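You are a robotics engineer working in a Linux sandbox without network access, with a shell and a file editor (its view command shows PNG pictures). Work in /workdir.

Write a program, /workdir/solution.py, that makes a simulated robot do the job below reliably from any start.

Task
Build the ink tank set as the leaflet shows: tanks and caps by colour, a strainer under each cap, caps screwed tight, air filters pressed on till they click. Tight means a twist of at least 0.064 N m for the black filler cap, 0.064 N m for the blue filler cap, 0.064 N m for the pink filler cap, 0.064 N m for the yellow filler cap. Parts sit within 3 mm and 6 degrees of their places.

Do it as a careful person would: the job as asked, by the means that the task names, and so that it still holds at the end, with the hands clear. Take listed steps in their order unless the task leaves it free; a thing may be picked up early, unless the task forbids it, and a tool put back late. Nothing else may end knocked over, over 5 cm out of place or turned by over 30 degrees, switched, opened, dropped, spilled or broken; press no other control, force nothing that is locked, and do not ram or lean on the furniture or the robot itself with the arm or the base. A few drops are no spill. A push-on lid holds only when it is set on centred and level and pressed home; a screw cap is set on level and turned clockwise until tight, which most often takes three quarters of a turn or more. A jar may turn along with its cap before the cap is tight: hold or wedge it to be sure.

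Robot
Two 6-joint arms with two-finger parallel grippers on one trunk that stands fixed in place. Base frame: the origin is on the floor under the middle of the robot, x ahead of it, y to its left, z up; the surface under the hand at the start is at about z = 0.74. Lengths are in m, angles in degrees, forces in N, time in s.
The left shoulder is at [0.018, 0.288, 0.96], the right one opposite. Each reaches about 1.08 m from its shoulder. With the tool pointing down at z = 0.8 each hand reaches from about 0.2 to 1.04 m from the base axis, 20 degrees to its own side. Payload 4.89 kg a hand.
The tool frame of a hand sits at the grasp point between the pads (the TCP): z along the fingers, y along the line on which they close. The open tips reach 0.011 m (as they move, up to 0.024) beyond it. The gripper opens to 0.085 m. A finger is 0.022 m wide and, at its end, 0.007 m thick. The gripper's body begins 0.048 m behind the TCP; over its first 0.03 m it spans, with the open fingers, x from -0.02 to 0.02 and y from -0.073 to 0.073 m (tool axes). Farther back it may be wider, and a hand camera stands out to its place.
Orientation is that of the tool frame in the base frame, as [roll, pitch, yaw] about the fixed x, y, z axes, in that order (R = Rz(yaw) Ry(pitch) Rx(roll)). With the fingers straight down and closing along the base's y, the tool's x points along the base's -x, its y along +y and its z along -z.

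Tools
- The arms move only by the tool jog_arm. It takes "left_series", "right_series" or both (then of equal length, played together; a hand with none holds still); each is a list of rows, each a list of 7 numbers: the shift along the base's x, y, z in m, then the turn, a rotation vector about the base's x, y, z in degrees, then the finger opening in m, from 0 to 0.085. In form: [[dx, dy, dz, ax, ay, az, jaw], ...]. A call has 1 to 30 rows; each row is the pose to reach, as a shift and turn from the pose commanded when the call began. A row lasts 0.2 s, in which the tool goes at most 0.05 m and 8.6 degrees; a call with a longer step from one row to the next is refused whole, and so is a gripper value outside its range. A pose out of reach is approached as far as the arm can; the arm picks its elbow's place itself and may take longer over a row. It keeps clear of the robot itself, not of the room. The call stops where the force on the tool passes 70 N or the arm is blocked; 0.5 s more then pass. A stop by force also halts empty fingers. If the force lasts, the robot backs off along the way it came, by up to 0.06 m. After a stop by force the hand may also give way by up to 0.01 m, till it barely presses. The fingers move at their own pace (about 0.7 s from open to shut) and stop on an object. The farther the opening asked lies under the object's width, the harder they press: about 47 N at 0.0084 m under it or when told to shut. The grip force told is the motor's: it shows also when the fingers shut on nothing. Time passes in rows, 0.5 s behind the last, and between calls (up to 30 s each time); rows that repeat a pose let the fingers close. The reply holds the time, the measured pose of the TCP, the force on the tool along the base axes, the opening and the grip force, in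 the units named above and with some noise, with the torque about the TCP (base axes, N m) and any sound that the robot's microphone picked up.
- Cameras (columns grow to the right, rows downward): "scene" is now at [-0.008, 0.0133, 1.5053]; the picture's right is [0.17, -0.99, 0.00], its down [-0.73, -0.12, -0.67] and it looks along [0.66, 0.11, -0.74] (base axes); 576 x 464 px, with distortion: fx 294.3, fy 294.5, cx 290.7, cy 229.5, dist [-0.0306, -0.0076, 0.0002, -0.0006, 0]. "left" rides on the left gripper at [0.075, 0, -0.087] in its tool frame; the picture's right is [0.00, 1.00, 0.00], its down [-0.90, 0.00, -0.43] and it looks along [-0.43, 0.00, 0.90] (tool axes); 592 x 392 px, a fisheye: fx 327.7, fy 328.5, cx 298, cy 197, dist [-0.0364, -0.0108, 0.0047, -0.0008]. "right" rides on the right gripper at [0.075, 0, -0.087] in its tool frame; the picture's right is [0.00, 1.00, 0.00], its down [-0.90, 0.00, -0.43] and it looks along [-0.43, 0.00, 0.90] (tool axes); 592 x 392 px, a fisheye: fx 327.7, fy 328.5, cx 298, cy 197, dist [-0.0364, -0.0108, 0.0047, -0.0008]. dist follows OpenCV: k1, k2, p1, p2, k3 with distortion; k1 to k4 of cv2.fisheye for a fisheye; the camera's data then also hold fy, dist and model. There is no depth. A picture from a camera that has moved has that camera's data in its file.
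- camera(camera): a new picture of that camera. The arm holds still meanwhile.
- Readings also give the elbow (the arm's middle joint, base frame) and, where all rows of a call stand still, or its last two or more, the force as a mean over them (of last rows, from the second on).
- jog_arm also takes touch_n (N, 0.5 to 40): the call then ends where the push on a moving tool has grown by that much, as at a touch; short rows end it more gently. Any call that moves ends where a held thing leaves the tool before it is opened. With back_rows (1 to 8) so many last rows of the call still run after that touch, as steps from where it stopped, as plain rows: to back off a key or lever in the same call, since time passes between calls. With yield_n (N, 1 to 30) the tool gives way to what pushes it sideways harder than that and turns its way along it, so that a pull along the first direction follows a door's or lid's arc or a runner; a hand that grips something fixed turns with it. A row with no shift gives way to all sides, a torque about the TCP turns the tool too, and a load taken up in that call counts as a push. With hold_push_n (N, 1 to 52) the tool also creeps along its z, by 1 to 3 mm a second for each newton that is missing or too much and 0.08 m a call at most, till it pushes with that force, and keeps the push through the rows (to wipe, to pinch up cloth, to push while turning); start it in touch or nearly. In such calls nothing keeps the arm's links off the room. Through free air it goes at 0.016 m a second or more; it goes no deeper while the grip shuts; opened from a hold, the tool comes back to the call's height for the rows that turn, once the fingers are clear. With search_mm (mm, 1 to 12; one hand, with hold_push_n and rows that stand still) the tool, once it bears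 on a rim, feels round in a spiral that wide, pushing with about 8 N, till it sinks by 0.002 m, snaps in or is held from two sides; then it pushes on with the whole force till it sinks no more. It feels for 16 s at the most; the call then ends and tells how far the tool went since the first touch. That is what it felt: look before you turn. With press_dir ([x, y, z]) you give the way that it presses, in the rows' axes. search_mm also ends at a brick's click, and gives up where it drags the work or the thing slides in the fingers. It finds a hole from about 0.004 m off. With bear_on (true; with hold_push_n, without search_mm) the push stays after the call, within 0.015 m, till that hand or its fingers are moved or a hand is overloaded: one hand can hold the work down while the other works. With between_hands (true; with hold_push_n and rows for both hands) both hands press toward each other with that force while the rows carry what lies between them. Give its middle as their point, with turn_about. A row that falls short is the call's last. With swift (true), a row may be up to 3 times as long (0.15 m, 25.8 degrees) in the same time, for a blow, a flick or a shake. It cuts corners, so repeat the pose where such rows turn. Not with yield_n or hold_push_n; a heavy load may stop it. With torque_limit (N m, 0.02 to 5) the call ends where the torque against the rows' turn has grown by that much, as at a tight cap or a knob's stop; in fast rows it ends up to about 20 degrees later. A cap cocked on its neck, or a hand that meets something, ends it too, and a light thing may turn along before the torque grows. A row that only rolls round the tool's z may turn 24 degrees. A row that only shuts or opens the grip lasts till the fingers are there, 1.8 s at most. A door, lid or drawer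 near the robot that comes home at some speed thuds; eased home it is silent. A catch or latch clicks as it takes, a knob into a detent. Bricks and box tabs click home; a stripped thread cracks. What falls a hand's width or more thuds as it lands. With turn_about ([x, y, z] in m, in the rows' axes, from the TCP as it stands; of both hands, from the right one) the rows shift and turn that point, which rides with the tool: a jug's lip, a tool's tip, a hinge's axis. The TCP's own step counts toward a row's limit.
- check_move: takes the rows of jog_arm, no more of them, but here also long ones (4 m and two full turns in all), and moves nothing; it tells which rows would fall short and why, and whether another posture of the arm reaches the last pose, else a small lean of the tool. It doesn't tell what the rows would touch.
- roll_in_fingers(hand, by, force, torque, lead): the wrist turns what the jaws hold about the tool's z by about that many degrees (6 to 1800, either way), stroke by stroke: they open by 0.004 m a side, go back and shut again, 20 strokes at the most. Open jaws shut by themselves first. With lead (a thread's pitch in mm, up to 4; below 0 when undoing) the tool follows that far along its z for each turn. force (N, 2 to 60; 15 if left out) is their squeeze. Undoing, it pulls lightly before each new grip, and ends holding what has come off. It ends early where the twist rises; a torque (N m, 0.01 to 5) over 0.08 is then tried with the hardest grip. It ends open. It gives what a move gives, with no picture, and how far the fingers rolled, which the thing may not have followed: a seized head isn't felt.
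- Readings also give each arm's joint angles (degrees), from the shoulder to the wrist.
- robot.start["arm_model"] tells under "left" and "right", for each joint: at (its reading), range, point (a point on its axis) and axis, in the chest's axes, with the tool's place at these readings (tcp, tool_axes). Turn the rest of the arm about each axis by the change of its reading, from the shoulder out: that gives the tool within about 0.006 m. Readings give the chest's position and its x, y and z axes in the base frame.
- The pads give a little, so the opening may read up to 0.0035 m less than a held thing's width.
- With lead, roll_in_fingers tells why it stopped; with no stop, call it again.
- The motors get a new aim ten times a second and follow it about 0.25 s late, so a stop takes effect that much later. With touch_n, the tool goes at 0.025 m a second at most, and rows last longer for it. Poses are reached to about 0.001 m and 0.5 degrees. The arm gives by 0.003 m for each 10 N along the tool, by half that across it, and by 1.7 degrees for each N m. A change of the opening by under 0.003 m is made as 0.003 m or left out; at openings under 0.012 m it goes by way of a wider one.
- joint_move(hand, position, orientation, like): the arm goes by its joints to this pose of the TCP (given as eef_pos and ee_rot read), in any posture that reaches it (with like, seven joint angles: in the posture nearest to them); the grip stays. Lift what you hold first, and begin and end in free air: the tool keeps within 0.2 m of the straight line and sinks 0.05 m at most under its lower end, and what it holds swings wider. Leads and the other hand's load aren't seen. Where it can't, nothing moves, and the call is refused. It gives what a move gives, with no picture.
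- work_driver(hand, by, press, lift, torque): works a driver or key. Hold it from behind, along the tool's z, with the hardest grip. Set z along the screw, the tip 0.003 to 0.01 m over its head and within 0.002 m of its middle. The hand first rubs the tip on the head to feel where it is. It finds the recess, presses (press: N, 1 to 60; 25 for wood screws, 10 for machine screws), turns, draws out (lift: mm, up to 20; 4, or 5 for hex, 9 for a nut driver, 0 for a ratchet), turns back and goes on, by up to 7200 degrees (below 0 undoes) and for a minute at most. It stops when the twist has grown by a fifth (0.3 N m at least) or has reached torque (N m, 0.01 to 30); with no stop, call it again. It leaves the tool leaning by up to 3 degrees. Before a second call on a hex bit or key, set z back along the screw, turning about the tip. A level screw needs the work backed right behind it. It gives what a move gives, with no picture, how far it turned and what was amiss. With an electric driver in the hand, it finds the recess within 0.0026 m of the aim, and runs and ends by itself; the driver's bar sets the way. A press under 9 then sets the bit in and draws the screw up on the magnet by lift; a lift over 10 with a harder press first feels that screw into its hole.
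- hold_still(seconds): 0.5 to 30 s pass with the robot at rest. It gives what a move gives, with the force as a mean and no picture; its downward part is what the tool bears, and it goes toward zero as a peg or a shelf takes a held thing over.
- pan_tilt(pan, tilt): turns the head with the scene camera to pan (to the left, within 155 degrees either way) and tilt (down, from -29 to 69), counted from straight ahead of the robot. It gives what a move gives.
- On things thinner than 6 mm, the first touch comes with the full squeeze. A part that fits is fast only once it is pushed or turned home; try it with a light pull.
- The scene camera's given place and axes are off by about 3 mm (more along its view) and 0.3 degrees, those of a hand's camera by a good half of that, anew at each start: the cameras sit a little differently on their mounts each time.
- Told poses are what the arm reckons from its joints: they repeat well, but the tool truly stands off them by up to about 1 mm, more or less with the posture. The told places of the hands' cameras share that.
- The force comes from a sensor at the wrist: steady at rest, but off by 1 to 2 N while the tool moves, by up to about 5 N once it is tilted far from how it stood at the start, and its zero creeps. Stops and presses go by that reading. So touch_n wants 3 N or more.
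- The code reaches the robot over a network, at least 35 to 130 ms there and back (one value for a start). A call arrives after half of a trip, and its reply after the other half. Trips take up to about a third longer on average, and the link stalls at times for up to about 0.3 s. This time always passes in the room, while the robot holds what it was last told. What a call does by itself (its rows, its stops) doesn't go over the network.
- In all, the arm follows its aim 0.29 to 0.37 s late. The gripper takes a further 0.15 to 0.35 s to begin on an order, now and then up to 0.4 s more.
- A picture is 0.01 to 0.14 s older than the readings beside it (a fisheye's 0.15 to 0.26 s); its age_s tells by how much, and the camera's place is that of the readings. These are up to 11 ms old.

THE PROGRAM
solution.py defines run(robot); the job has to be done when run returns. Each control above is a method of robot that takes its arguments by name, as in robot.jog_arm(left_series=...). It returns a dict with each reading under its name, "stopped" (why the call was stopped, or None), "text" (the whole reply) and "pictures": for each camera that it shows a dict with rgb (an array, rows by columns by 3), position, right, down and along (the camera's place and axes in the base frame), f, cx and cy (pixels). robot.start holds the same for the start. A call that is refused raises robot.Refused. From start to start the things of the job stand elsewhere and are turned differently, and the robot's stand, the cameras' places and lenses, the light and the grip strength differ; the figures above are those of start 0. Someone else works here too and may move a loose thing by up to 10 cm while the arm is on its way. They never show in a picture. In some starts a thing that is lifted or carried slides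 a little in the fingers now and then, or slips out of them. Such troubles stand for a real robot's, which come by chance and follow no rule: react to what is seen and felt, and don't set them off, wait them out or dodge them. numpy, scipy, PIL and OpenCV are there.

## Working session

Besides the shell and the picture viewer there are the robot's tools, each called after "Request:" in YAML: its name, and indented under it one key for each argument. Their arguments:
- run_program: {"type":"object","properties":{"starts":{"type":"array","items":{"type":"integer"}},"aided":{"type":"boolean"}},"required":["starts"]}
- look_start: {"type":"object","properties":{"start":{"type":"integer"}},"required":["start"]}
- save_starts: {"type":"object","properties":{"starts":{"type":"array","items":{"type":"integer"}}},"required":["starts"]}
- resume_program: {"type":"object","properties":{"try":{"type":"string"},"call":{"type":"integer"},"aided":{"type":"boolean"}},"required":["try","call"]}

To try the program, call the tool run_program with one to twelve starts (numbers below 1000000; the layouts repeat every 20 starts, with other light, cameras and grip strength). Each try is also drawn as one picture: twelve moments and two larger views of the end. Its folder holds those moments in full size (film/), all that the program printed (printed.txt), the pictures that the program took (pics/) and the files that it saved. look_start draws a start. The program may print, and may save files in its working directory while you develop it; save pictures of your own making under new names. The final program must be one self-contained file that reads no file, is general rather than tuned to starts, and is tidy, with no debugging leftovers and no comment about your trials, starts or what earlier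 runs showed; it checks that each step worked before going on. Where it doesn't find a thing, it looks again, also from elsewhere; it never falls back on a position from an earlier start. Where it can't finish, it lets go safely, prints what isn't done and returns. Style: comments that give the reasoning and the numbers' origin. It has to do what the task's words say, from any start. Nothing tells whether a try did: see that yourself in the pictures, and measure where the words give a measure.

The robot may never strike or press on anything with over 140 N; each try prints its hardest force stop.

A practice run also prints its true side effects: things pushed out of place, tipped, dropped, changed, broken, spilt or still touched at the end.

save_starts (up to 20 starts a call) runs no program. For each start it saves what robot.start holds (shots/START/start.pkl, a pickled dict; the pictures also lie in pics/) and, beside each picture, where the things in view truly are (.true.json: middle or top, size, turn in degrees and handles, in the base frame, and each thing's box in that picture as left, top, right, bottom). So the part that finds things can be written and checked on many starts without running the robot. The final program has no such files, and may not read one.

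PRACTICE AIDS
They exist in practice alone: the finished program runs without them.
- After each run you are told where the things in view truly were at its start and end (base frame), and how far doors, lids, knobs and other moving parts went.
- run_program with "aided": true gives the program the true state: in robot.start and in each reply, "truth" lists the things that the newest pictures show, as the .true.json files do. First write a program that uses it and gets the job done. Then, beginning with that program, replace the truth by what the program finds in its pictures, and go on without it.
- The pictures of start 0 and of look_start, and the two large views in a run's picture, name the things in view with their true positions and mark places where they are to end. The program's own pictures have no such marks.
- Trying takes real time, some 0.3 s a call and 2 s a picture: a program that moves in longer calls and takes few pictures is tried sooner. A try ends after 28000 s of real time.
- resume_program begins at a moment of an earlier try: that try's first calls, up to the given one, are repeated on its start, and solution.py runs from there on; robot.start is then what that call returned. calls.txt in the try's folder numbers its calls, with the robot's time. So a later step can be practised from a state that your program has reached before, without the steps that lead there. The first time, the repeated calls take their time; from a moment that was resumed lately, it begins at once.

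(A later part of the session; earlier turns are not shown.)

```bash
cd /workdir && cat src/40_views.py src/50_search.py
```

```text
# ---------------------------------------------------------------- pictures

WOOD = np.array([195.0, 155.0, 100.0], np.float32)    # every picture is scaled to this table colour


def table_colour(rgb):
    """The table fills much of every picture, so it serves as the white balance card."""
    r, g, b = (rgb[::4, ::4].reshape(-1, 3) + 1).T
    tan = (r > 70) & (np.abs(g / r - 0.79) < 0.1) & (np.abs(b / r - 0.52) < 0.16)
    return np.median(np.stack([r, g, b], 1)[tan], 0) if tan.mean() > 0.03 else WOOD


def colour_shares(rgb):
    """How well (0 to 1) each pixel has each colour. The limits lie between the table's ratios
    (green / red 0.79, blue / red 0.51) and the parts', as they show in light and shade."""
    def rising(value, low, high):
        return np.clip((value - low) / (high - low), 0, 1)

    r, g, b = np.moveaxis(rgb + 4, -1, 0)
    top = np.maximum(np.maximum(r, g), b)
    neutral = rising(np.minimum(np.minimum(r, g), b) / top, 0.60, 0.70)
    lit = rising(top, 45, 65)
    shares = {
        "yellow": rising(b / g, 0.56, 0.44) * rising(g / r, 0.66, 0.73) * rising(g / r, 1.12, 1.02)
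        * rising(top, 90, 120),
        "orange": rising(g / r, 0.73, 0.67) * rising(b / g, 0.9, 0.78) * rising(top, 80, 110),
        "pink": rising(g / r, 0.68, 0.56) * rising(b / g, 0.9, 1.1) * lit,
        "blue": rising(b / r, 1.25, 1.6) * rising(b / g, 0.9, 1.05) * lit,
        "green": rising(g / r, 1.0, 1.15) * rising(b / g, 0.92, 0.82) * rising(top, 25, 40),
        "white": neutral * rising(top, 125, 160),
        "grey": rising(b / r, 0.78, 0.88) * rising(b / r, 1.4, 1.25) * rising(g / r, 0.8, 0.88)
        * rising(top, 88, 104) * rising(top, 215, 185),
        "black": np.maximum(neutral * rising(top, 120, 100), rising(top, 72, 55)),
        "table": rising(np.abs(g / r - 0.79), 0.1, 0.06) * rising(np.abs(b / r - 0.5), 0.17, 0.12)
        * rising(top, 70, 90),
    }
    shares["brown"] = rising(g / r, 0.74, 0.70) * rising(b / g, 0.9, 0.78) * lit
    return shares


def told_pose(picture):
    pose = shift(*picture["position"])
    axes = np.stack([picture["right"], picture["down"], picture["along"]], 1)
    pose[:3, :3] = Rotation.from_matrix(axes).as_matrix()
    return pose


class View:
    """One picture with its camera's pose. `cover` lists the (shape, pose)s of the fingers and
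    their load, which hide part of it."""

    def __init__(self, picture, pose, cover=()):
        self.rgb = picture["rgb"].astype(np.float32)
        self.pose = pose
        self.focal = np.array([picture["f"], picture.get("fy", picture["f"])])
        self.centre = np.array([picture["cx"], picture["cy"]])
        self.dist = np.array(picture["dist"], float)
        self.fisheye = picture["model"] == "fisheye"
        self.cover = list(cover)
        self.rgb *= WOOD / table_colour(self.rgb)
        self.colours = colour_shares(cv2.GaussianBlur(self.rgb, (0, 0), 0.7))

    @property
    def eye(self):
        return self.pose[:3, 3]

    def pixels(self, points, camera=None):
        x, y, z = np.moveaxis(carry(inv(self.pose if camera is None else camera), points), -1, 0)
        k = self.dist
        if self.fisheye:
            r = np.maximum(np.hypot(x, y), 1e-9)
            angle = np.minimum(np.arctan2(r, z), 1.4)
            a2 = angle * angle
            scale = angle * (1 + a2 * (k[0] + a2 * (k[1] + a2 * (k[2] + a2 * k[3])))) / r
            u, v = x * scale, y * scale
        else:
            a, b = (np.clip(c / np.maximum(z, 1e-6), -1.4, 1.4) for c in (x, y))
            r2 = a * a + b * b
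            scale = 1 + r2 * (k[0] + r2 * (k[1] + r2 * k[4]))
            u = a * scale + 2 * k[2] * a * b + k[3] * (r2 + 2 * a * a)
            v = b * scale + 2 * k[3] * a * b + k[2] * (r2 + 2 * b * b)
        return np.stack([u, v], -1) * self.focal + self.centre

    def rays(self, pixels):
        matrix = np.eye(3)
        matrix[[0, 1], [0, 1]], matrix[:2, 2] = self.focal, self.centre
        undo = cv2.fisheye.undistortPoints if self.fisheye else cv2.undistortPoints
        flat = undo(np.array(pixels, float).reshape(-1, 1, 2), matrix, self.dist)[:, 0]
        return unit(np.c_[flat, np.ones(len(flat))] @ self.pose[:3, :3].T)

    def on_level(self, pixels, z):
        rays = self.rays(pixels)
        return self.eye + rays * ((z - self.eye[2]) / np.minimum(rays[:, 2:], -1e-3))

    def sample(self, image, pixels):
        grid = np.asarray(pixels, np.float32)
        grid = grid[None] if grid.ndim == 2 else grid
        out = cv2.remap(image, grid, None, cv2.INTER_LINEAR, borderMode=cv2.BORDER_REPLICATE)
        return out[0] if np.ndim(pixels) == 2 else out

    def shows(self, points, others=()):
        """Which points are in the picture and not behind the fingers or the (shape, pose)s."""
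        pixels = self.pixels(points)
        size = np.array(self.rgb.shape[1::-1])
        seen = ((pixels > 4) & (pixels < size - 5)).all(-1)
        if self.fisheye:
            seen &= norm(pixels - self.centre) < 0.98 * self.focal[0]   # its corners are black
        for shape, pose in [*others, *self.cover]:
            eye = carry(inv(pose), self.eye)
            sight = carry(inv(pose), points) - eye
            seen &= first_hit(shape, eye, unit(sight))[0] > norm(sight) - 0.3 * MM
        return seen


# The mix of red, green and blue in which each colour stands out above all that lies round it.
STANDS_OUT = {
    "black": (-0.45, -0.45, -0.1), "white": (-0.15, 0.15, 1.0), "label": (0.33, 0.34, 0.33),
    "grey": (-0.8, 0.0, 1.0), "yellow": (0.3, 0.6, -1.0), "pink": (0.7, -1.0, 0.3),
    "blue": (-1.0, 0.2, 0.8), "green": (-1.0, 1.0, 0.0), "orange": (1.0, -0.7, -0.5),
    "mesh": (-0.8, 0.0, 1.0), "paper": (-0.15, 0.15, 1.0), "brown": (0.6, -1.0, -0.2),
}


def expected_edges(view, shape, pose, others=()):
    """The outline points of a part that should show in the view: in the part's frame, in
    pixels, their outward normals in the picture, and their colour mixes."""
    eye = carry(inv(pose), view.eye)
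    drawn = [k for k, piece in enumerate(shape) if piece.edge in STANDS_OUT]
    outlines = [shape[k].outline(eye) for k in drawn]
    owner = np.repeat(drawn, [len(outline[0]) for outline in outlines])
    points, tangents, outward = joined(outlines)
    across = unit(np.cross(tangents, points - eye))
    across *= np.sign((across * outward).sum(1))[:, None]
    colours = np.array([piece.colour for piece in shape] + [""])
    flat = np.array([piece.flat for piece in shape])[owner]
    keep = view.shows(carry(pose, points), others)
    # A mark has to be in sight on both sides of its rim. A solid has to be the first thing met
    # just inside its outline, with nothing nearer or of its own colour just outside.
    for side in (-1, 1):
        sight = points + side * MM * np.where(flat[:, None], 0.8 * outward, 0.6 * across) - eye
        distance, met = first_hit(shape, eye, unit(sight))
        solid = met == owner if side < 0 else (
            (colours[met] != colours[owner]) & (distance > norm(sight) - 2 * MM))
        keep &= np.where(flat, distance > norm(sight) - 0.3 * MM, solid)
    mixes = np.array([STANDS_OUT.get(piece.edge, (0, 0, 0)) for piece in shape])[owner[keep]]
    points, tangents, across = points[keep], tangents[keep], across[keep]
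    pixels = view.pixels(carry(pose, points))
    along = view.pixels(carry(pose, points + 0.1 * MM * tangents)) - pixels
    normals = unit(along[:, ::-1] * [1, -1])
    out = view.pixels(carry(pose, points + 0.1 * MM * across)) - pixels
    return points, pixels, normals * np.sign((normals * out).sum(1))[:, None], mixes


def find_edges(view, pixels, normals, mixes, reach):
    """Along each normal, within `reach` pixels: where the colour falls off most steeply, and
    by how much (grey levels over two pixels)."""
    if not len(pixels):
        return np.zeros(0), np.zeros(0)
    steps = np.arange(-2 * reach - 3, 2 * reach + 4) / 2
    line = pixels[:, None] + steps[:, None] * normals[:, None]
    beside = normals[:, None, ::-1] * [1, -1]
    rgb = sum(view.sample(view.rgb, line + k * beside) for k in (-1, 0, 1)) / 3
    profile = np.einsum("nsc,nc->ns", rgb, mixes)
    fall, steps = profile[:, :-4] - profile[:, 4:], steps[2:-2]
    middle = fall[:, 1:-1]
    peaks = np.where((middle >= fall[:, :-2]) & (middle >= fall[:, 2:]), middle, 0)
    best = (peaks * (1 - 0.4 * (steps[1:-1] / reach) ** 2)).argmax(1)      # the nearer the better
    rows = np.arange(len(best))
    a, b, c = (fall[rows, best + k] for k in range(3))
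    fraction = np.clip((a - c) / np.minimum(2 * (a - 2 * b + c), -1e-6), -0.5, 0.5)
    return steps[best + 1] + fraction / 2, peaks[rows, best]


EDGE_CONTRAST = 10     # grey levels; wood grain and picture noise stay below this
EDGE_NOISE = 1.5       # pixels; counted generously, since neighbouring points err together
NARROW, WIDE = (8, 5, 3, 2, 2), (20, 20, 14, 10, 7, 5, 3, 2, 2)      # a fit's reach, round by round


def edge_share(view, shape, pose, others=()):
    """The share of a part's outline that lies on an edge in the picture, whatever its colours."""
    _, pixels, normals, _ = expected_edges(view, shape, pose, others)
    if not len(pixels):
        return 0.0
    inner, outer = (view.sample(view.rgb, pixels + side * normals) for side in (-1.5, 1.5))
    offsets, strength = find_edges(view, pixels, normals, unit(inner - outer), 2)
    return np.mean((strength > EDGE_CONTRAST) & (np.abs(offsets) < 1))


def colour_share(view, part, pose, others):
    """How much of the part that should show its telling colour in the picture does so."""
    pixels = view.pixels(carry(pose, part.corners))
    pixels = np.stack(np.meshgrid(*np.linspace(pixels.min(0), pixels.max(0), 40).T), -1).reshape(-1, 2)
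    rays = view.rays(pixels)
    distance, met = first_hit(part.shape, carry(inv(pose), view.eye), rays @ pose[:3, :3])
    own = np.array([piece.colour == part.colour for piece in part.shape] + [False])[met]
    own[own] = view.shows(view.eye + rays[own] * distance[own, None], others)
    return view.sample(view.colours[part.colour], pixels)[own].sum() / max(own.sum(), 1)


class Fit:
    """A part's pose fitted to its outline in one or more views.

    `freedom` is how far it may be from the first guess, along and about its own axes (mm and
    degrees). With `mount_freedom` the camera's mounting is fitted along with it. `score` is the
    share of the outline that was found within a pixel of its place."""

    def __init__(self, views, shape, pose, freedom, reaches=NARROW, others=(),
                 mount_freedom=(0,) * 6):
        spread = np.array([*freedom, *mount_freedom], float)
        free = np.flatnonzero(spread)
        state = np.zeros(12)
        cameras = [view.pose for view in views]

        def misses(state, matches):
            moved = nudged(pose, state[:6])
            return np.concatenate([
                ((view.pixels(carry(moved, points), nudged(camera, state[6:])) - found)
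                 * normals).sum(1)
                for view, camera, (points, found, normals) in zip(views, cameras, matches)])

        self.score, self.count = 0.0, 0
        for reach in reaches:
            matches, strengths = [], []
            for view in views:
                points, pixels, normals, mixes = expected_edges(
                    view, shape, nudged(pose, state[:6]), others)
                offsets, strength = find_edges(view, pixels, normals, mixes, reach)
                matches.append((points, pixels + offsets[:, None] * normals, normals))
                strengths.append(strength)
            trust = np.clip(np.concatenate(strengths) / EDGE_CONTRAST - 1, 0, 1)
            if trust.sum() < 8:
                self.score = 0.0
                break
            miss = misses(state, matches)
            slope = np.stack([(misses(state + 0.01 * np.eye(12)[k], matches) - miss) / 0.01
                              for k in free], 1) * spread[free]
            for width in (reach, reach / 2, reach / 4, reach / 4):      # ever stricter on strays
                weight = trust / (1 + (miss / width) ** 2) ** 2 / EDGE_NOISE ** 2
                step = -np.linalg.solve(slope.T @ (slope * weight[:, None]) + np.eye(len(free)),
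                                        slope.T @ (miss * weight) + state[free] / spread[free])
                state[free] += step * spread[free]
                miss = miss + slope @ step
            for view, camera in zip(views, cameras):
                view.pose = nudged(camera, state[6:])
            self.count = len(miss)
            self.score = float(np.mean((trust > 0) & (np.abs(miss) < 1.0)))
        self.pose, self.step = nudged(pose, state[:6]), state[:6]
        self.mount = nudged(np.eye(4), state[6:])


# ---------------------------------------------------------------- finding a part in a picture

WORKPLACE = np.array([[0.25, -0.65], [1.25, 0.95]])       # x, y bounds of the table, with room


def free_pixels(view, others, level):
    """The share of each pixel that sees down to that level, past the fingers and known things."""
    height, width = view.rgb.shape[:2]
    pixels = np.stack(np.meshgrid(np.arange(0.5, width, 2), np.arange(0.5, height, 2)), -1)
    spots = view.on_level(pixels.reshape(-1, 2), level)
    free = view.shows(spots, others) & in_workplace(spots, 0.2)
    return cv2.resize(free.reshape(pixels.shape[:2]).astype(np.float32), (width, height))


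def in_workplace(spots, margin=0.0):
    return ((spots[:, :2] > WORKPLACE[0] - margin) & (spots[:, :2] < WORKPLACE[1] + margin)).all(1)


class Matcher:
    """Compares a part, painted in its colours, with the picture round one pixel."""

    SIZE, SLACK = 26, 9      # the painted patch's radius and how far it is slid, in cells

    def __init__(self, view, part, pixel, free, floor):
        self.view, self.part, self.pixel, self.floor = view, part, pixel, floor
        distance = norm(view.on_level([pixel], floor + part.anchor[2])[0] - view.eye)
        radius = norm(part.corners - part.anchor).max() * view.focal[0] / distance
        self.cell = (1.15 * radius + 4) / self.SIZE
        steps = np.arange(-self.SIZE - self.SLACK, self.SIZE + self.SLACK + 1) * self.cell
        grid = pixel + np.stack(np.meshgrid(steps, steps), -1)
        inner = grid[self.SLACK:-self.SLACK, self.SLACK:-self.SLACK]
        self.rays = view.rays(inner.reshape(-1, 2)).reshape(*inner.shape[:2], 3)
        self.free = view.sample(free, grid)
        self.names = np.array([piece.colour or "any" for piece in part.shape] + [""])
        self.shares = {}
        for colour in set(self.names) & {"paper", *view.colours}:
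            image = view.colours["white" if colour == "paper" else colour]
            image = cv2.blur(image, (max(1, round(self.cell)),) * 2)
            self.shares[colour] = view.sample(image, grid) * self.free

    def placed(self, rest, yaw, pixel):
        pose = standing((0, 0), yaw, self.floor) @ rest
        anchor = carry(pose, self.part.anchor)
        return shift(*(self.view.on_level([pixel], anchor[2])[0] - anchor)) @ pose

    def match(self, rest, yaw):
        """The best overlap (0 to 1) of each colour's painted and seen area, and its pixel."""
        def summed(image, mask):
            return np.maximum(cv2.matchTemplate(image, mask.astype(np.float32), cv2.TM_CCORR), 0)

        pose = self.placed(rest, yaw, self.pixel)
        met = first_hit(self.part.shape, carry(inv(pose), self.view.eye), self.rays @ pose[:3, :3])[1]
        painted = self.names[met]
        halo = ndimage.binary_dilation(met >= 0, iterations=5) & (painted != "any")
        total = weights = telling = 1e-6
        for colour, share in self.shares.items():
            own = painted == colour
            if own.sum() > 3:
                area = summed(self.free, own)
                overlap = summed(share, own) / (area + summed(share, halo & ~own) + 1)
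                total, weights = total + overlap * np.sqrt(area), weights + np.sqrt(area)
                if colour == self.part.colour or colour == "paper":
                    telling = overlap
        in_view = summed(self.free, met >= 0) / max((met >= 0).sum(), 1)
        score = np.sqrt(telling * total / np.maximum(weights, 1)) * np.minimum(in_view / 0.75, 1)
        row, column = np.unravel_index(score.argmax(), score.shape)
        return score[row, column], self.pixel + (np.array([column, row]) - self.SLACK) * self.cell


def colour_patches(view, part, free, floor, near):
    """The middles of the patches that have the part's colour and aren't far too small for it."""
    least = {"holder": 2500, "plate": 2000, "rack": 1000, "leaflet": 10000}.get(part.kind, 60)  # mm2
    mask = (view.colours[part.colour] * free > 0.5).astype(np.uint8)
    if least > 100:
        mask = cv2.morphologyEx(mask, cv2.MORPH_OPEN, np.ones((3, 3), np.uint8))
    _, _, stats, middles = cv2.connectedComponentsWithStats(mask)
    if len(middles) < 2:
        return []
    spots = view.on_level(middles[1:], floor + part.anchor[2])
    areas = stats[1:, cv2.CC_STAT_AREA] * (norm(spots - view.eye) / view.focal[0] / MM) ** 2
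    good = (areas > least) & in_workplace(spots)
    if near is not None:
        good &= norm(spots[:, :2] - near[:2]) < 0.2
    return middles[1:][good][np.argsort(-areas[good])][:12]


def search(view, part, others, rests, floor, near):
    """Where the part may be in the view: a list of (quality, pose). The quality is the overlap
    of the colours times the share of the outline that was found."""
    # A strainer's head may stand over the rack, which must not mask it.
    free = free_pixels(view, others, floor + (COLLAR + 1 if part.kind == "strainer" else 1) * MM)
    is_long = norm(part.corners[:, :2]).max() > 0.05
    found = []
    for pixel in colour_patches(view, part, free, floor, near):
        matcher = Matcher(view, part, pixel, free, floor)
        for rest in rests:
            spins = part.is_round and abs(rest[2, 2]) > 0.99
            trials = sorted(((*matcher.match(rest, yaw), yaw)
                             for yaw in ([0] if spins else range(0, 360, 15))), key=lambda t: -t[0])
            # The colours tell a short thing's turn only roughly, and a long thing looks much alike
            # from both ends: the outline has to decide.
            turned = [t for t in trials if abs(wrap(t[2] - trials[0][2])) > 150]
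            for overlap, spot, yaw in trials[:1] + turned[:1] if is_long else trials[:6]:
                if overlap < max(0.3, 0.75 * trials[0][0]):
                    continue
                for step in (6, 3, 1.5) if is_long else (0,):
                    closer = Matcher(view, part, spot, free, floor)
                    overlap, spot, yaw = max(((*closer.match(rest, other), other)
                                              for other in {yaw - step, yaw, yaw + step}),
                                             key=lambda t: t[0])
                pose = closer.placed(rest, yaw, spot)
                fit = Fit([view], part.shape, pose, resting_freedom(part, pose), (5, 3, 2, 2), others)
                if len(rests) > 1 and overlap > 0.95 * trials[0][0]:
                    fit = or_propped(fit, view, part, pose, others)
                # A cap has the same outer outline from both ends, so a mouth that fits counts extra.
                mouth = part.kind == "cap" and carry(inv(fit.pose), view.eye)[2] < 0
                found.append((float(overlap) * fit.score * (1.3 if mouth else 1), fit.pose))
    return found


def resting_freedom(part, pose):
    """A resting part may be off along the table and about the vertical, and hardly otherwise."""
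    vertical = np.abs(pose[2, :3]) > 0.8
    freedom = np.r_[np.where(vertical, 0.3, 6.0), np.where(vertical, 6.0, 0.3)]
    if part.is_round:
        freedom[5] = 0
    return freedom


def or_propped(fit, view, part, pose, others):
    """A loose part may lie on something or lean against it. That is believed if it fits far better
    and lifts the part by more than the 5 mm that a camera's place may be off along its view."""
    if fit.score < 0.7 and part.way:
        freedom = (8, 8, 8, 12, 12, 0 if part.is_round else 12)
        free = Fit([view], part.shape, pose, freedom, WIDE + NARROW, others)
        before, after = (carry(f.pose, part.corners)[:, 2] for f in (fit, free))
        if free.score > max(0.65, fit.score + 0.15) and (after - before).max() > 5 * MM \
                and after.min() > TABLE - 5 * MM:
            return free
    return fit
```

```bash
cd /workdir && cat src/60_hand.py src/70_plans.py; cat x4.py trace.py
```

```text
# ---------------------------------------------------------------- moving a hand

DOWN = np.diag([-1.0, 1.0, -1.0, 1.0])     # the tool pointing down, its camera toward the robot
OPEN = 0.085
GIVE = np.array([0.15, 0.15, 0.3]) * MM    # how far the arm gives for each newton


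class Setback(Exception):
    """A step didn't work. The part in work is looked at afresh and tried again."""


def tool_at(point, yaw=0.0, pitch=0.0):
    """A tool pose; `pitch` swings the fingers forward, away from the camera's side."""
    return shift(*point) @ turn(z=yaw) @ turn(y=-pitch) @ DOWN


def tool_yaw(tool):
    return np.degrees(np.arctan2(-tool[0, 1], tool[1, 1]))


def tool_lean(tool):
    return 180 - lean_of(tool)


def raised(pose, height):
    return shift(z=height) @ pose


def at_height(pose, z):
    return raised(pose, z - pose[2, 3])


class Hand:
    """One arm with its gripper and camera. The arm's sizes are those of robot.start["arm_model"]:
    links of 0.425 and 0.392 m, a wrist 0.133 m to the side, 0.1 m out and 0.242 m to the TCP.

    `aim` is the commanded pose and `load` the part in the fingers. `held` and `mount` are the
    poses of that part and of the camera in the tool's frame."""

    def __init__(self, robot, name, readings):
        self.robot, self.name, self.readings = robot, name, readings
        self.side = 1 if name == "left" else -1
        self.base = np.array([0.06, 0.42 * self.side, 0.96])
        self.home = tool_at([0.47, 0.6 * self.side, 1.08])     # out of the other arm's way
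        self.aim, self.jaw = self.pose, OPEN
        self.mount = self.load = self.held = None
        self.calibrated = False
        self.sounds = []

    def reading(self, key):
        return self.readings[f"{self.name}_{key}"]

    @property
    def pose(self):
        pose = shift(*self.reading("eef_pos"))
        pose[:3, :3] = Rotation.from_euler("xyz", self.reading("ee_rot"), degrees=True).as_matrix()
        return pose

    @property
    def force(self):
        return np.array(self.reading("contact_force"))

    @property
    def twist(self):
        """The torque about the vertical, above 0 against a clockwise turn."""
        return self.reading("ft_torque")[2]

    @property
    def grips_something(self):
        """Empty jaws come within 2 mm of the opening asked for; every squeeze is 4 mm or more."""
        return self.reading("gripper_width") > self.jaw + 3 * MM

    def call(self, tool, **arguments):
        reply = getattr(self.robot, tool)(**arguments)
        self.readings.update(reply)
        if reply.get("heard"):
            self.sounds.append(str(reply["heard"]))
        return reply

    def heading(self, tool):
        """The direction in which the arm points when the tool has this pose."""
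        x, y, _ = carry(tool, [0, 0, -0.242]) - self.base
        return np.degrees(np.arctan2(y, x) + self.side * np.arcsin(min(0.133 / np.hypot(x, y), 1)))

    def roll(self, tool):
        """The last joint's angle, which has to stay within 175 degrees."""
        return wrap(tool_yaw(tool) - self.heading(tool))

    def wrist(self, tool):
        """The middles of the wrist's joints, from the tool to the forearm's end."""
        heading = np.radians(self.heading(tool))
        sideways = np.array([-np.sin(heading), np.cos(heading), 0])
        last = carry(tool, [0, 0, -0.242])
        middle = last - 0.1 * unit(np.cross(tool[:3, 2], sideways))
        return np.array([last, middle, middle - sideways * ((middle - self.base) @ sideways)])

    def stretch(self, tool):
        """How far the arm is stretched beyond 0.803 m, at which the elbow is still well bent."""
        return norm(self.wrist(tool)[2] - self.base) - 0.803

    def reaches(self, tool):
        """Within reach, and not so far across that it would meet the other arm at rest."""
        return (-0.55 < self.stretch(tool) <= 0 and abs(self.roll(tool)) < 168
                and tool[1, 3] * self.side > -0.28)

    def path(self, start, goal, pace=0.045, least=1):
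        """The poses of the rows from start to goal, turning the way that the last joint allows."""
        yaws = tool_yaw(start), tool_yaw(goal)
        swing = self.roll(goal) - self.roll(start) + wrap(self.heading(goal) - self.heading(start))
        tilts = [turn_between(DOWN, turn(z=-yaw) @ pose) for yaw, pose in zip(yaws, (start, goal))]
        way = goal[:3, 3] - start[:3, 3]
        count = int(max(norm(way) / pace, np.hypot(swing, norm(tilts[1] - tilts[0])) / 8)) + 1
        count = max(count, least)
        return [shift(*start[:3, 3] + way * s) @ turn(z=yaws[0] + swing * s)
                @ turn(*tilts[0] + (tilts[1] - tilts[0]) * s) @ DOWN
                for s in np.arange(1, count + 1) / count]

    def follow(self, poses, **options):
        """Play poses as rows, 30 a call. Returns why the hand was stopped, if it was."""
        for first in range(0, len(poses), 30):
            chunk = poses[first:first + 30]
            rows = [[*map(float, pose[:3, 3] - self.aim[:3, 3]),
                     *map(float, turn_between(self.aim, pose)), float(self.jaw)] for pose in chunk]
            stopped = self.call("jog_arm", **{self.name + "_series": rows}, **options)["stopped"]
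            if not stopped:
                self.reckon(chunk[-1])
                continue
            if "row's line" in stopped:
                self.reckon(min(chunk, key=lambda pose: norm(pose[:3, 3] - self.pose[:3, 3])))
            else:
                self.aim = self.pose
            return stopped
        return None

    def reckon(self, expected):
        """Rows count from the commanded pose, which isn't told. The joints move in steps of about
        1 mm or 0.5 degrees, so a smaller miss says little about it; a larger one is believed."""
        give = np.where(np.abs(self.force) > 3, self.force, 0) * GIVE
        miss = self.pose[:3, 3] - give - expected[:3, 3]
        twist = turn_between(expected, self.pose)
        self.aim = turn(*twist * np.where(np.abs(twist) > 0.8, 1, 0.2)) @ expected
        self.aim[:3, 3] = expected[:3, 3] + miss * np.where(np.abs(miss) > 1.2 * MM, 1, 0.2)

    def move(self, *goals, pace=0.045, rest=0, **options):
        poses = [self.aim]
        for goal in goals:
            poses += self.path(poses[-1], goal, pace)
        return self.follow(poses[1:] + poses[-1:] * rest, **options)

    def go(self, *goals, **options):
        """A move that must arrive, with its load."""
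        stopped = self.move(*goals, **options)
        if not stopped and norm(self.pose[:3, 3] - goals[-1][:3, 3]) > 3 * MM:
            stopped = self.move(goals[-1], **options)       # the arm was still giving at the start
        if self.load and not self.grips_something:
            raise Setback(f"the {self.load.name} slipped out of the fingers")
        if stopped or norm(self.pose[:3, 3] - goals[-1][:3, 3]) > 8 * MM:
            raise Setback(f"the {self.name} hand didn't get there: {stopped or 'out of reach'}")

    def set_jaw(self, opening):
        self.jaw = float(np.clip(opening, 0, OPEN))
        self.follow([self.aim] * 3)

    def spin(self, angle, step=22, **options):
        """Roll the tool clockwise, by `step` degrees a row at most."""
        angles = np.linspace(0, angle, int(abs(angle) / step) + 2)[1:]
        return self.follow([self.aim @ turn(z=angle) for angle in angles], **options)

    def ease(self):
        """Take back a push that is still commanded, or the hand would sink once it lets go."""
        if self.force[2] > 2.5:
            self.move(raised(self.aim, self.force[2] * GIVE[2]))

    def look(self):
        picture = self.call("camera", camera=self.name)["pictures"][self.name]
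        if self.mount is None:
            self.mount = inv(self.pose) @ told_pose(picture)
        fingers = gripper_shape(self.reading("gripper_width"))
        return View(picture, self.pose @ self.mount, [(fingers, self.pose)])


# ---------------------------------------------------------------- planning grips and ways

CLEAR = TABLE + 0.128      # 11 mm over the tallest thing but the leaflet: a cap not yet screwed down
LOW = TABLE + 0.035        # over any small part, even one that isn't where it was last seen
ROOM = -2.5 * MM           # the least room for the hand, whose model is oversized

CELL = 12 * MM             # ways and free spots are planned on a grid over the workplace
GRID = np.stack(np.meshgrid(*[np.arange(*ends, CELL) for ends in WORKPLACE.T], indexing="ij"), -1)

Grip = namedtuple("Grip", "hand tool width")       # `tool` is the tool's pose in the part's frame


def open_for(width):
    return width + 12 * MM


def lowest_tip(tool, width):
    """The height of the lowest corner of the finger tips, which are 22 mm by 7 mm."""
    corners = itertools.product((-0.011, 0.011), (-width / 2 - 0.007, width / 2 + 0.007),
                                [tip_reach(width)])
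    return carry(tool, list(corners))[:, 2].min()


def may_lean(tool, slack=0):
    """At 58 degrees the wrist comes near the table, and at 41 to its own side the camera does."""
    return tool_lean(tool) < 58 + slack and tool[2, 0] > -np.sin(np.radians(41 + slack))


def grips_on(part, hand, pitches):
    """The grips that close across the part's axis, with the tips off what it lies on. They close
    level on a round part, and follow the faces of one that may be propped on something. To get
    past what lies beside them, the plate can be taken off its middle and a fallen tank higher up."""
    way = part.way
    floor = part.heights.min() if part.is_round else TABLE
    yaws, askew = (range(0, 360, 15), 0.12) if part.is_round else (range(0, 360, 90), 0.5)
    alongs = (0, -35, 35, -70, 70) if part.kind == "plate" else (0,)
    lifts = (0, 7, 14) if part.kind == "tank" and not part.upright else (0,)
    for along, lift, yaw, pitch in itertools.product(alongs, lifts, yaws, pitches):
        width = way.widths[yaw % 180 != 0] * MM
        if open_for(width) > OPEN:
            continue
        tool = part.pose @ tool_at([along * MM, 0, way.grip * MM], yaw, pitch) \
            @ shift(z=way.bite * MM - tip_reach(width))
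        if abs(tool[2, 1]) < askew and may_lean(tool):
            tool = raised(tool, max(lift * MM, floor + 1.8 * MM - lowest_tip(tool, width)))
            if part.gaps(carry(tool, hand_points(round(open_for(width), 3)))).min() > ROOM:
                yield Grip(hand, inv(part.pose) @ tool, width)


def over(part, tool, width):
    """The tool pose raised until the tips are 10 mm above the part."""
    return raised(tool, part.heights.max() + 10 * MM - lowest_tip(tool, width))


def room_for(bench, hand, tool, width, *but):
    """How near the hand, opened for that width, and its wrist come to other things. The wrist's
    joints are drums of 60 mm radius, whose rims reach 75 mm from their middles."""
    if not hand.reaches(tool):
        return -np.inf
    opening = round(open_for(width), 3) if width else 0.0
    points, wrist = carry(tool, hand_points(opening)), hand.wrist(tool)
    return min(bench.gaps(points, *but).min(), bench.gaps(wrist, *but).min() - 0.075,
               wrist[:, 2].min() - TABLE - 0.06)


def ranked_grips(bench, part, grips, least=ROOM):
    """The grips that can be made, best first: with 8 mm of room, little lean and little roll."""
    ranked = []
    for grip in grips:
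        tool = part.pose @ grip.tool
        if grip.hand.reaches(over(part, tool, grip.width)):
            room = room_for(bench, grip.hand, tool, grip.width, part)
            if room > least:
                ranked.append((-min(room / MM, 8) + tool_lean(tool) / 8
                               + abs(grip.hand.roll(tool)) / 60, grip))
    return [grip for _, grip in sorted(ranked, key=lambda r: r[0])]


def free_spots(bench, part, hand):
    """Up to 20 spots on the table that the hand reaches easily: first those with 8 cm of room
    round them that are near the holder."""
    grid = GRID[::2, ::2][bench.over_table(GRID[::2, ::2])]
    room = bench.gaps(np.c_[grid, np.full(len(grid), TABLE + 3 * MM)], part)
    room -= norm(part.corners[:, :2]).max()
    spots = []
    for k in np.argsort(0.15 * norm(grid - bench.holder.trace[:2]) - np.minimum(room, 0.08)):
        x, y = grid[k]
        if room[k] > 15 * MM and y * hand.side > -0.15 and hand.reaches(tool_at([x + 0.03, y, CLEAR])) \
                and all(norm(grid[k] - spot) > 0.035 for spot in spots):
            spots.append(grid[k])
    return spots[:20]


def pushes(bench, part):
    """The straight shifts that bring a part 30 mm clear of all things, the shortest first."""
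    hull, found = carry(part.pose, part.hull), []
    least = np.clip(bench.gaps(hull, part).min(), -2 * MM, 5 * MM) - 1 * MM
    for angle in range(0, 360, 10):
        for length in np.arange(0.02, 0.16, 0.01):
            way = turn(z=angle)[:3, 0] * length
            gap = bench.gaps(hull + way, part).min()
            if gap < least:
                break
            if gap > 0.03 and bench.over_table((hull.mean(0) + way)[:2]):
                found.append(way)
                break
    return sorted(found, key=norm)


def pusher_for(bench, part, hand, way):
    """A pose of the shut fingers, low behind the part, from which they have room for the push.
    The plate is too thin for that, and is dragged by its top."""
    points = carry(part.pose, part.corners)
    middle, forward = points.mean(0), unit(way)
    start = middle - forward * (((middle - points) @ forward).max() + 16 * MM)
    level = points[:, 2].min() + 2.5 * MM
    if part is bench.plate:
        start, level = middle, middle[2] + PLATE_THICK * MM
    for pitch, aside, swing in itertools.product((0, -25, 25, -40, 40), (0, -8, 8), (0, 180, 90, -90)):
        tool = tool_at(start + np.cross(UP, forward) * aside * MM,
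                       np.degrees(np.arctan2(way[1], way[0])) + swing, pitch) @ shift(z=-tip_reach(0))
        tool = raised(tool, level - lowest_tip(tool, 0))
        if room_for(bench, hand, tool, 0) > ROOM and all(
                room_for(bench, hand, shift(*way * share) @ tool, 0, part) > ROOM
                for share in (1, 0.75, 0.5, 0.25)):
            return tool
    return None


def viewpoint(hand, spot, swing):
    """A pose that pictures a spot on the table, tipped toward the arm's base as its reach needs."""
    tool = tool_at([*spot[:2], 1.0])
    tool = tool_at(tool[:3, 3], hand.heading(tool) + swing, -15)
    pivot = standing(spot)
    tip = pivot @ turn(*3 * unit(np.cross(UP, hand.base - spot))) @ inv(pivot)
    while hand.stretch(tool) > 0 and tool_lean(tool) < 35:
        tool = tip @ tool
    return aloft(hand, tool)


def aloft(hand, tool, level=CLEAR):
    """The pose raised until finger tips and load are above the level, and drawn back into reach."""
    low = lowest_tip(tool, hand.jaw)
    if hand.load:
        low = min(low, carry(tool @ hand.held, hand.load.corners)[:, 2].min())
    tool = raised(tool, max(0, level - low))
    while hand.stretch(tool) > 0:
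        tool = shift(*unit((hand.base - tool[:3, 3])[:2]) * 3 * MM) @ tool
    return tool


def cells_of(points):
    cells = np.round((np.asarray(points)[..., :2] - WORKPLACE[0]) / CELL).astype(int)
    return tuple(np.clip(cells, 0, np.array(GRID.shape[:2]) - 1).T)


def least_heights(bench, hand, poses):
    """For each cell, how high the TCP has to be for hand, wrist and load to pass 20 mm beside or
    10 mm over all things, leaning as in any of the poses and turned any way. The load is taken
    to have slid half out of the pads."""
    tall = [part for part in (bench.holder, *bench.tanks) if part is not hand.load]
    skims = hand.load and all(part.pose is not None for part in tall)
    tops = np.full(GRID.shape[:2], (LOW if skims else CLEAR) - 10 * MM)
    for part in bench.known():
        points = carry(part.pose, part.hull)
        np.maximum.at(tops, cells_of(points), points[:, 2])
        if part is bench.leaflet:       # it comes first, and is known less well
            tops = cv2.dilate(tops, np.ones((5, 5), np.uint8))
    body = hand_points(round(hand.jaw, 3))
    if hand.load:
        body = np.r_[body, carry(shift(z=hand.load.way.bite * MM) @ hand.held, hand.load.hull)]
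    body = np.concatenate([body @ pose[:3, :3].T for pose in poses])
    wrist = np.concatenate([hand.wrist(pose) - pose[:3, 3] for pose in poses])
    radii = np.r_[norm(body[:, :2]), norm(wrist[:, :2]) + 0.06] + 20 * MM
    depths = np.r_[-body[:, 2], 0.06 - wrist[:, 2]] + 10 * MM
    return np.max([cv2.dilate(tops, cv2.getStructuringElement(cv2.MORPH_ELLIPSE, (2 * ring + 1,) * 2))
                   + depths[radii > (ring - 0.5) * CELL].max()
                   for ring in range(1, round(radii.max() / CELL - 0.01) + 1)], 0)


def cheapest_line(costs, start, end):
    """The points of the grid on the cheapest way from start to end, given each cell's cost."""
    index = np.arange(costs.size).reshape(costs.shape)
    pairs = [(index[1:], index[:-1]), (index[:, 1:], index[:, :-1]),
             (index[1:, 1:], index[:-1, :-1]), (index[1:, :-1], index[:-1, 1:])]
    a, b = (np.concatenate([pair[k].ravel() for pair in pairs]) for k in (0, 1))
    points, costs = GRID.reshape(-1, 2), costs.ravel()
    graph = sparse.csr_matrix((norm(points[a] - points[b]) * (costs[a] + costs[b]), (a, b)),
                              shape=(costs.size,) * 2)
    onward = dijkstra(graph, False, index[cells_of(end)], return_predecessors=True)[1]
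    cells = [index[cells_of(start)]]
    while onward[cells[-1]] >= 0:
        cells.append(onward[cells[-1]])
    return points[cells]


def route(bench, hand, goal):
    """The poses from above the hand to the goal, or as near above it as is safe. An empty hand
    passes over all but the leaflet. A load goes round things and stays over the table, since
    what slips out at a hand's height bounces far."""
    start = hand.aim
    ends = np.array([start[:2, 3], goal[:2, 3]])
    heights = least_heights(bench, hand, hand.path(goal, start)[::-4] + [goal])
    costs = 0.02 + heights - heights.min()      # twice the way is as bad as 2 cm more height
    costs += norm(GRID - hand.base[:2]) > max(0.7, *norm(ends - hand.base[:2])) + CELL
    if hand.load:
        costs += 0.1 * ~bench.over_table(GRID)
    line = np.r_[ends[:1], cheapest_line(costs, *ends)[2:-2], ends[1:]]
    along = np.r_[0, np.cumsum(norm(np.diff(line, axis=0)))]
    poses = [start] + hand.path(start, goal, least=int(along[-1] / 0.04) + 1)
    marks = np.linspace(0, along[-1], 4 * len(poses) - 3)       # four to a step
    spots = np.stack([np.interp(marks, along, coordinate) for coordinate in line.T], 1)
    levels = ndimage.maximum_filter1d(heights[cells_of(spots)], 9)
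    if not hand.load:
        levels = np.maximum(levels, np.linspace(start[2, 3], goal[2, 3], len(levels)))
    poses = [shift(*[*spot, level] - pose[:3, 3]) @ pose
             for pose, spot, level in zip(poses, spots[::4], levels[::4])]
    if goal[2, 3] > levels[-1]:
        poses.append(goal)
    return [aloft(hand, pose, TABLE) for pose in poses]


# ======================= development only: the jaws let go at random moments, to exercise the recovery
import random as _random
_plan=[]; _f1=Hand.follow; _count={}; _p1=Handler.pick
def _pick(self,part,grip):
    _count[part.kind]=_count.get(part.kind,0)+1
    _p1(self,part,grip)
Handler.pick=_pick
def _follow(self,poses,**o):
    part=self.load
    if part and self.grips_something and len(poses)>3 and not o.get('hold_push_n'):
        f=_sys._getframe(1); n=[]
        while f: n.append(f.f_code.co_name); f=f.f_back
        stage='carry' if 'view_set' in n else 'near' if 'insert' in n and 'travel' in n else 'peck' if 'insert' in n else None
        for item in _plan:
            if item[0]==part.kind and item[1]<=_count[part.kind] and item[2]==stage:
                _plan.remove(item); k=max(1,int(len(poses)*item[3]))
                s=_f1(self,poses[:k],**o)
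                print('INJECT',item,part.name,P3(self.pose@self.held))
                jaw=self.jaw; self.jaw=min(OPEN,self.reading('gripper_width')+0.008); _f1(self,[self.aim]*3); self.jaw=jaw; _f1(self,[self.aim]*3)
                return 'dropped on purpose'
    return _f1(self,poses,**o)
Hand.follow=_follow
_r1=run
def run(robot):
    rnd=_random.Random(int(abs(robot.start['right_eef_pos'][0]*1e4))+int(robot.start['pictures']['scene']['rgb'].sum())+SALT)
    for kind in rnd.sample(KINDS,NDROPS):
        item=(kind,1 if kind=='plate' else rnd.randint(1,4),rnd.choice(['carry','carry','carry','near','peck']),rnd.random())
        if item not in _plan: _plan.append(item)
    print('PLAN',_plan)
    _r1(robot)
SALT=0; NDROPS=3; KINDS=['tank','plate','strainer','cap','filter']


# ======================= development tracing (not part of the final program)
import sys as _sys, time as _time, traceback as _tb
np.set_printoptions(precision=2,suppress=True,linewidth=200)
import builtins as _b
_LOG=open('log.txt','w',buffering=1)
def print(*a):
    _b.print(*a,file=_LOG)
    if str(a[0]).startswith(('Again','Stopped','END')): _b.print(*a)
def P3(p): return 'None' if p is None else '(%.1f %.1f %.1f) y%.1f l%.1f'%(*(p[:3,3]*1000),yaw_of(p),lean_of(p))
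def T3(p): return '(%.1f %.1f %.1f) y%.1f l%.1f'%(*(p[:3,3]*1000),tool_yaw(p),tool_lean(p))
def H3(p): return '(%.1f %.1f %.1f) %s'%(*(p[:3,3]*1000),turn_between(DOWN,p).round(1))
def _who(skip=2):
    f=_sys._getframe(skip); n=[]
    while f and len(n)<3:
        c=f.f_code.co_name
        if c not in('follow','move','go','_call','_fit','_look','w','<lambda>','<listcomp>','attempt','persist','install','build','run','<module>'): n.append(c)
        if c=='run': break
        f=f.f_back
    return '<'.join(n)
_N=[0]; _T0=_time.time(); _c0=Hand.call
def _call(self,tool,**a):
    r=_c0(self,tool,**a); _N[0]+=1
    opt={k:v for k,v in a.items() if not k.endswith('series')}
    extra=[l[:28] if 'as much as was asked' in l else l[:150] for l in r['text'].split('\n') if not l.startswith(('left_','right_','chest','head','clock','left joints','right joints','truth')) and l.strip()]
    if tool=='camera': print('  #%d %s cam %s r%.0f'%(_N[0],self.name[0],_who(),_time.time()-_T0))
    else: print('  #%d r%.0f t%.0f %s %s n%d %s -> %s F%s Tz%.3f w%.1f/%.1f g%.0f %s'%(_N[0],_time.time()-_T0,r['clock'],self.name[0],_who(),len(a.get(self.name+'_series',[])),opt or '',T3(self.pose),self.force,self.reading('ft_torque')[2],self.reading('gripper_width')*1000,self.jaw*1000,self.reading('grasp_force'),extra or ''))
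    return r
Hand.call=_call
_f0=Fit.__init__
def _fit(self,*a,**k):
    _f0(self,*a,**k); w=_who()
    if not w.startswith('search'): print('    fit',w,'%.2f/%d'%(self.score,self.count),self.step,P3(self.pose))
Fit.__init__=_fit
def _wrap(cls,name,after=None):
    f=getattr(cls,name)
    def w(self,*a,**k):
        print('>>',name,[getattr(x,'name',None) or (x[0].name if isinstance(x,list) and hasattr(x[0],'name') else x if isinstance(x,int) else '') for x in a],'cpu %.0f'%_time.process_time())
        r=f(self,*a,**k)
        if after: after(self,r,*a,**k)
        return r
    setattr(cls,name,w)
def _loc(self,r,views,fallen=False,only=None):
    for p in ([only] if only else self.parts): print('    at',p.name,P3(p.pose))
_wrap(Bench,'locate',_loc)
_wrap(Handler,'calibrate',lambda s,r,h:print('    mount',np.round(h.mount[:3].ravel(),5).tolist()))
_wrap(Handler,'pick',lambda s,r,p,g:print('    held',H3(g.hand.held),'ref',H3(s.reference)))
_l0=Handler.look
def _look(self,hand):
    b=hand.held; v=_l0(self,hand)
    if hand.load and not np.allclose(hand.held,b,atol=1e-5): print('    SLIDE',hand.load.name,H3(b),'->',H3(hand.held))
    return v
Handler.look=_look
_wrap(Job,'touch',lambda s,r,h,*a:print('    height %.1f'%((h.pose[2,3]-r)*1000)))
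_wrap(Job,'inspect',lambda s,r,h,*a:print('    seen',r))
for _n in('survey','find','set_down','relocate','push_clear'): _wrap(Handler,_n)
for _n in('install','insert','screw','free_hands'): _wrap(Job,_n)
_r0=run
def run(robot):
    t0=_time.time()
    try: _r0(robot)
    finally: print('END real %.0f cpu %.0f calls %d'%(_time.time()-t0,_time.process_time(),_N[0]))
```

```bash
cd /workdir && cat summ.py runlib.py sub.py mont.py logs.sh; grep -n "INJECT\|Again\|>> \(pick\|relocate\|set_down\|insert\|find\|push\)\|    at .*cap" runs/027_start38/log.txt | sed -n 1,90p
```

```text
import sys,re
for run in sys.argv[1:]:
    L=open(run+'/printed.txt').read().split('\n'); out=[]; cur=None
    print('==',run,L[-2] if len(L)>1 else '')
    t=0
    for i,l in enumerate(L):
        m=re.search(r' t(\d+) ',l)
        if m and l.startswith('  #'): t=int(m[1])
        if l.startswith('>> install'):
            cur=dict(name=re.sub(r"[\[\]',]|cpu \d+","",l[11:]).strip(),t=t,pecks=0,ev=[],line=i+1); out.append(cur)
        if cur is None:
            if l.startswith(('Again','Stopped','Traceback')) or l.endswith(' None'): print('   ',l)
            continue
        if re.search(r" [lr] insert n\d+ \{'touch_n': 4",l): cur['pecks']+=1
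        if l.startswith(('Again','Stopped','Trace')): cur['ev'].append('L%d %s'%(i+1,l.replace('Again, since ','!')))
        if l.startswith('INJECT'): cur['ev'].append('L%d %s'%(i+1,l))
        if 'SLIDE' in l: cur['ev'].append('L%d SLIDE%s'%(i+1,l.split('->')[1]))
        if l.startswith(('>> find','>> relocate','>> survey','>> push_clear')): cur['ev'].append('L%d %s'%(i+1,l.split()[1]))
        m=re.search(r"heard: ([^']*)",l)
        if m and m[1]!='snap': cur['ev'].append('L%d heard %s'%(i+1,m[1]))
    s=''
    for c in out:
        if c['ev'] : 
            ev=c['ev'] if len(c['ev'])<12 else c['ev'][:8]+['...%d more'%(len(c['ev'])-10)]+c['ev'][-2:]
            s+='\n  %s t%d p%d: %s\n'%(c['name'],c['t'],c['pecks'],'; '.join(ev))
        else: s+=' %s:%d'%(c['name'].split()[-2][:3] if c['name'][-1].isdigit() else 'pla',c['pecks'])
    print(s.replace('\n\n','\n'))
from dev import *
import re
def num(s): return [float(x) for x in re.findall(r'-?\d+\.?\d*(?:e-?\d+)?',s)]
def H4(s):
    v=num(s); p=turn(*v[3:6])@DOWN; p[:3,3]=np.array(v[:3])*MM; return p
def mkpart(name):
    w=name.split()
    return make_plate() if 'plate' in name else make_filter() if 'filter' in name else make_strainer() if 'strainer' in name else make_cap(w[0]) if 'cap' in name else make_tank(w[0])
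def cams(run):
    """each hand picture of a run, with the state then"""
    L=open(f'{run}/printed.txt').read().split('\n'); files=[f for f in sorted(glob.glob(f'{run}/pics/*.png'),key=lambda f:int(f.split('/')[-1].split('_')[0])) if not f.split('/')[-1].startswith('000') and 'scene' not in f]
    out=[]; part=None; w=85; mounts={}; ref=held=None; h='l'
    for i,l in enumerate(L):
        m=re.match(r">> (pick|insert|inspect|find) \[(.*)\]",l)
        if m: part=[x for x in re.findall(r"'([^']*)'",m[2]) if x and x not in('left','right')][0]
        m=re.search(r' w([\d.]+)/',l)
        if m: w=float(m[1])
        if l.startswith('    mount'): M=np.eye(4); M[:3]=np.reshape(num(l),(3,4)); mounts[h]=M
        if l.startswith('    held'): held,ref=[H4(x) for x in l.split('ref')]
        if ' cam ' in l:
            fits=[]; j=i+1; h=l.split()[1]
            while j<len(L) and L[j].startswith(('    fit','    SLIDE')): fits.append(L[j]); j+=1
            out.append(dict(n=int(l.split()[0][1:]),hand=h,who=l.split()[3],file=files[len(out)],fits=fits,part=part,w=w,line=i+1,mount=mounts.get(h,CAM),ref=ref,held=held,loaded=any('fit_in_fingers' in f for f in fits)))
    for a,b in zip(out,out[1:]):
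        if a['loaded'] and 'pick' in a['who']: a['ref'],a['held']=b['ref'],b['held']
    return out
def rv(c):
    p=load(c['file']); tool=told_pose(p)@inv(CAM); v=View(p,tool@c['mount'],[(gripper_shape(c['w']*MM),tool)]); v.tool=tool; return v
def sub(f,a,b,n=1):
    import glob
    f=glob.glob('/workdir/src/%s*'%f)[0] if f.isdigit() else f
    s=open(f).read(); assert s.count(a)>=1,(f,a); assert n==0 or s.count(a)==n,(f,a,s.count(a)); open(f,'w').write(s.replace(a,b))
def block(f,start,end,new):
    import glob
    f=glob.glob('/workdir/src/%s*'%f)[0] if f.isdigit() else f
    s=open(f).read(); a=s.index(start); b=s.index(end,a+1) if end else len(s); open(f,'w').write(s[:a]+new+s[b:])
import sys, cv2, numpy as np
def mont(files, out, cols=2, scale=1.0):
    ims=[cv2.imread(f) for f in files]
    ims=[cv2.resize(i,None,fx=scale,fy=scale,interpolation=cv2.INTER_CUBIC) for i in ims]
    h=max(i.shape[0] for i in ims); w=max(i.shape[1] for i in ims)
    rows=(len(ims)+cols-1)//cols
    M=np.zeros((rows*h,cols*w,3),np.uint8)
    for k,i in enumerate(ims):
        r,c=divmod(k,cols); M[r*h:r*h+i.shape[0],c*w:c*w+i.shape[1]]=i
        cv2.putText(M,files[k][-28:],(c*w+3,r*h+14),0,0.45,(0,255,255),1)
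    cv2.imwrite(out,M)
if __name__=='__main__':
    mont(sys.argv[4:],sys.argv[1],int(sys.argv[2]),float(sys.argv[3]))
#!/bin/sh
for d in /workdir/runs/*/; do [ -f $d/log.txt ] && cp $d/log.txt $d/printed.txt; done; true
31:    at yellow cap (524.8 -170.0 740.0) y0.0 l0.0
32:    at pink cap (576.0 -75.1 740.0) y-0.0 l0.0
33:    at blue cap (634.9 -204.3 740.0) y-0.0 l0.0
34:    at black cap (475.6 -16.2 740.0) y0.0 l0.0
56:>> pick ['black tank', ''] cpu 64
68:>> insert ['left', 'black tank', '', 0] cpu 64
101:>> pick ['blue tank', ''] cpu 65
113:>> insert ['left', 'blue tank', '', 1] cpu 65
130:>> pick ['pink tank', ''] cpu 66
142:>> insert ['left', 'pink tank', '', 2] cpu 66
150:INJECT ('tank', 3, 'peck', 0.017229541716357266) pink tank (638.0 120.7 771.1) y-17.4 l0.2
153:Again, since the pink tank slipped out of the fingers
171:>> pick ['yellow tank', ''] cpu 67
183:>> insert ['left', 'yellow tank', '', 3] cpu 67
200:>> pick ['cover plate', ''] cpu 67
215:>> insert ['left', 'cover plate', '', ''] cpu 68
224:INJECT ('plate', 1, 'peck', 0.8265250126997955) cover plate (612.9 129.0 822.0) y-16.8 l0.2
248:>> pick ['strainer', ''] cpu 69
260:>> insert ['left', 'strainer', '', 0] cpu 69
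278:>> pick ['strainer', ''] cpu 70
290:>> insert ['left', 'strainer', '', 1] cpu 70
308:>> pick ['strainer', ''] cpu 70
320:>> insert ['left', 'strainer', '', 2] cpu 71
338:>> relocate ['strainer'] cpu 71
339:>> pick ['strainer', ''] cpu 72
352:>> set_down ['right'] cpu 72
361:>> pick ['strainer', ''] cpu 73
374:>> insert ['left', 'strainer', '', 3] cpu 73
392:>> pick ['black cap', ''] cpu 74
404:>> insert ['left', 'black cap', '', 0] cpu 74
450:>> pick ['blue cap', ''] cpu 75
462:>> insert ['left', 'blue cap', '', 1] cpu 75
464:INJECT ('cap', 2, 'carry', 0.8223490704869069) blue cap (585.4 117.3 866.6) y65.1 l0.2
467:Again, since the blue cap slipped out of the fingers
477:>> find ['blue cap'] cpu 75
491:    at blue cap (658.9 27.1 754.5) y74.7 l90.0
492:>> relocate ['blue cap'] cpu 77
493:>> pick ['blue cap', ''] cpu 78
506:>> set_down ['right'] cpu 78
515:>> pick ['blue cap', ''] cpu 78
528:>> insert ['left', 'blue cap', '', 1] cpu 79
611:Again, since the blue cap doesn't go in
613:>> set_down ['left'] cpu 80
622:>> pick ['blue cap', ''] cpu 80
634:>> insert ['left', 'blue cap', '', 1] cpu 81
717:Again, since the blue cap doesn't go in
719:>> set_down ['left'] cpu 82
728:>> pick ['blue cap', ''] cpu 82
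740:>> insert ['left', 'blue cap', '', 1] cpu 82
823:Again, since the blue cap doesn't go in
825:>> set_down ['left'] cpu 83
834:>> pick ['blue cap', ''] cpu 84
846:>> insert ['left', 'blue cap', '', 1] cpu 84
929:Again, since the blue cap doesn't go in
931:>> set_down ['left'] cpu 85
940:>> pick ['blue cap', ''] cpu 86
952:>> insert ['left', 'blue cap', '', 1] cpu 86
1035:Again, since the blue cap doesn't go in
1037:>> set_down ['left'] cpu 87
1046:>> pick ['blue cap', ''] cpu 88
1058:>> insert ['left', 'blue cap', '', 1] cpu 88
1141:Again, since the blue cap doesn't go in
1143:>> set_down ['left'] cpu 89
1152:>> pick ['blue cap', ''] cpu 90
1164:>> insert ['left', 'blue cap', '', 1] cpu 90
1247:Again, since the blue cap doesn't go in
1249:>> set_down ['left'] cpu 91
1258:>> pick ['blue cap', ''] cpu 92
1270:>> insert ['left', 'blue cap', '', 1] cpu 92
1353:Again, since the blue cap doesn't go in
1355:>> set_down ['left'] cpu 93
1364:>> pick ['blue cap', ''] cpu 94
1376:>> insert ['left', 'blue cap', '', 1] cpu 94
1475:Again, since the blue cap doesn't go in
1477:>> set_down ['left'] cpu 95
1486:>> pick ['blue cap', ''] cpu 96
1498:>> insert ['left', 'blue cap', '', 1] cpu 96
1581:Again, since the blue cap doesn't go in
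1583:>> set_down ['left'] cpu 97
1592:>> pick ['blue cap', ''] cpu 98
1604:>> insert ['left', 'blue cap', '', 1] cpu 98
1687:Again, since the blue cap doesn't go in
1697:>> set_down ['left'] cpu 99
```

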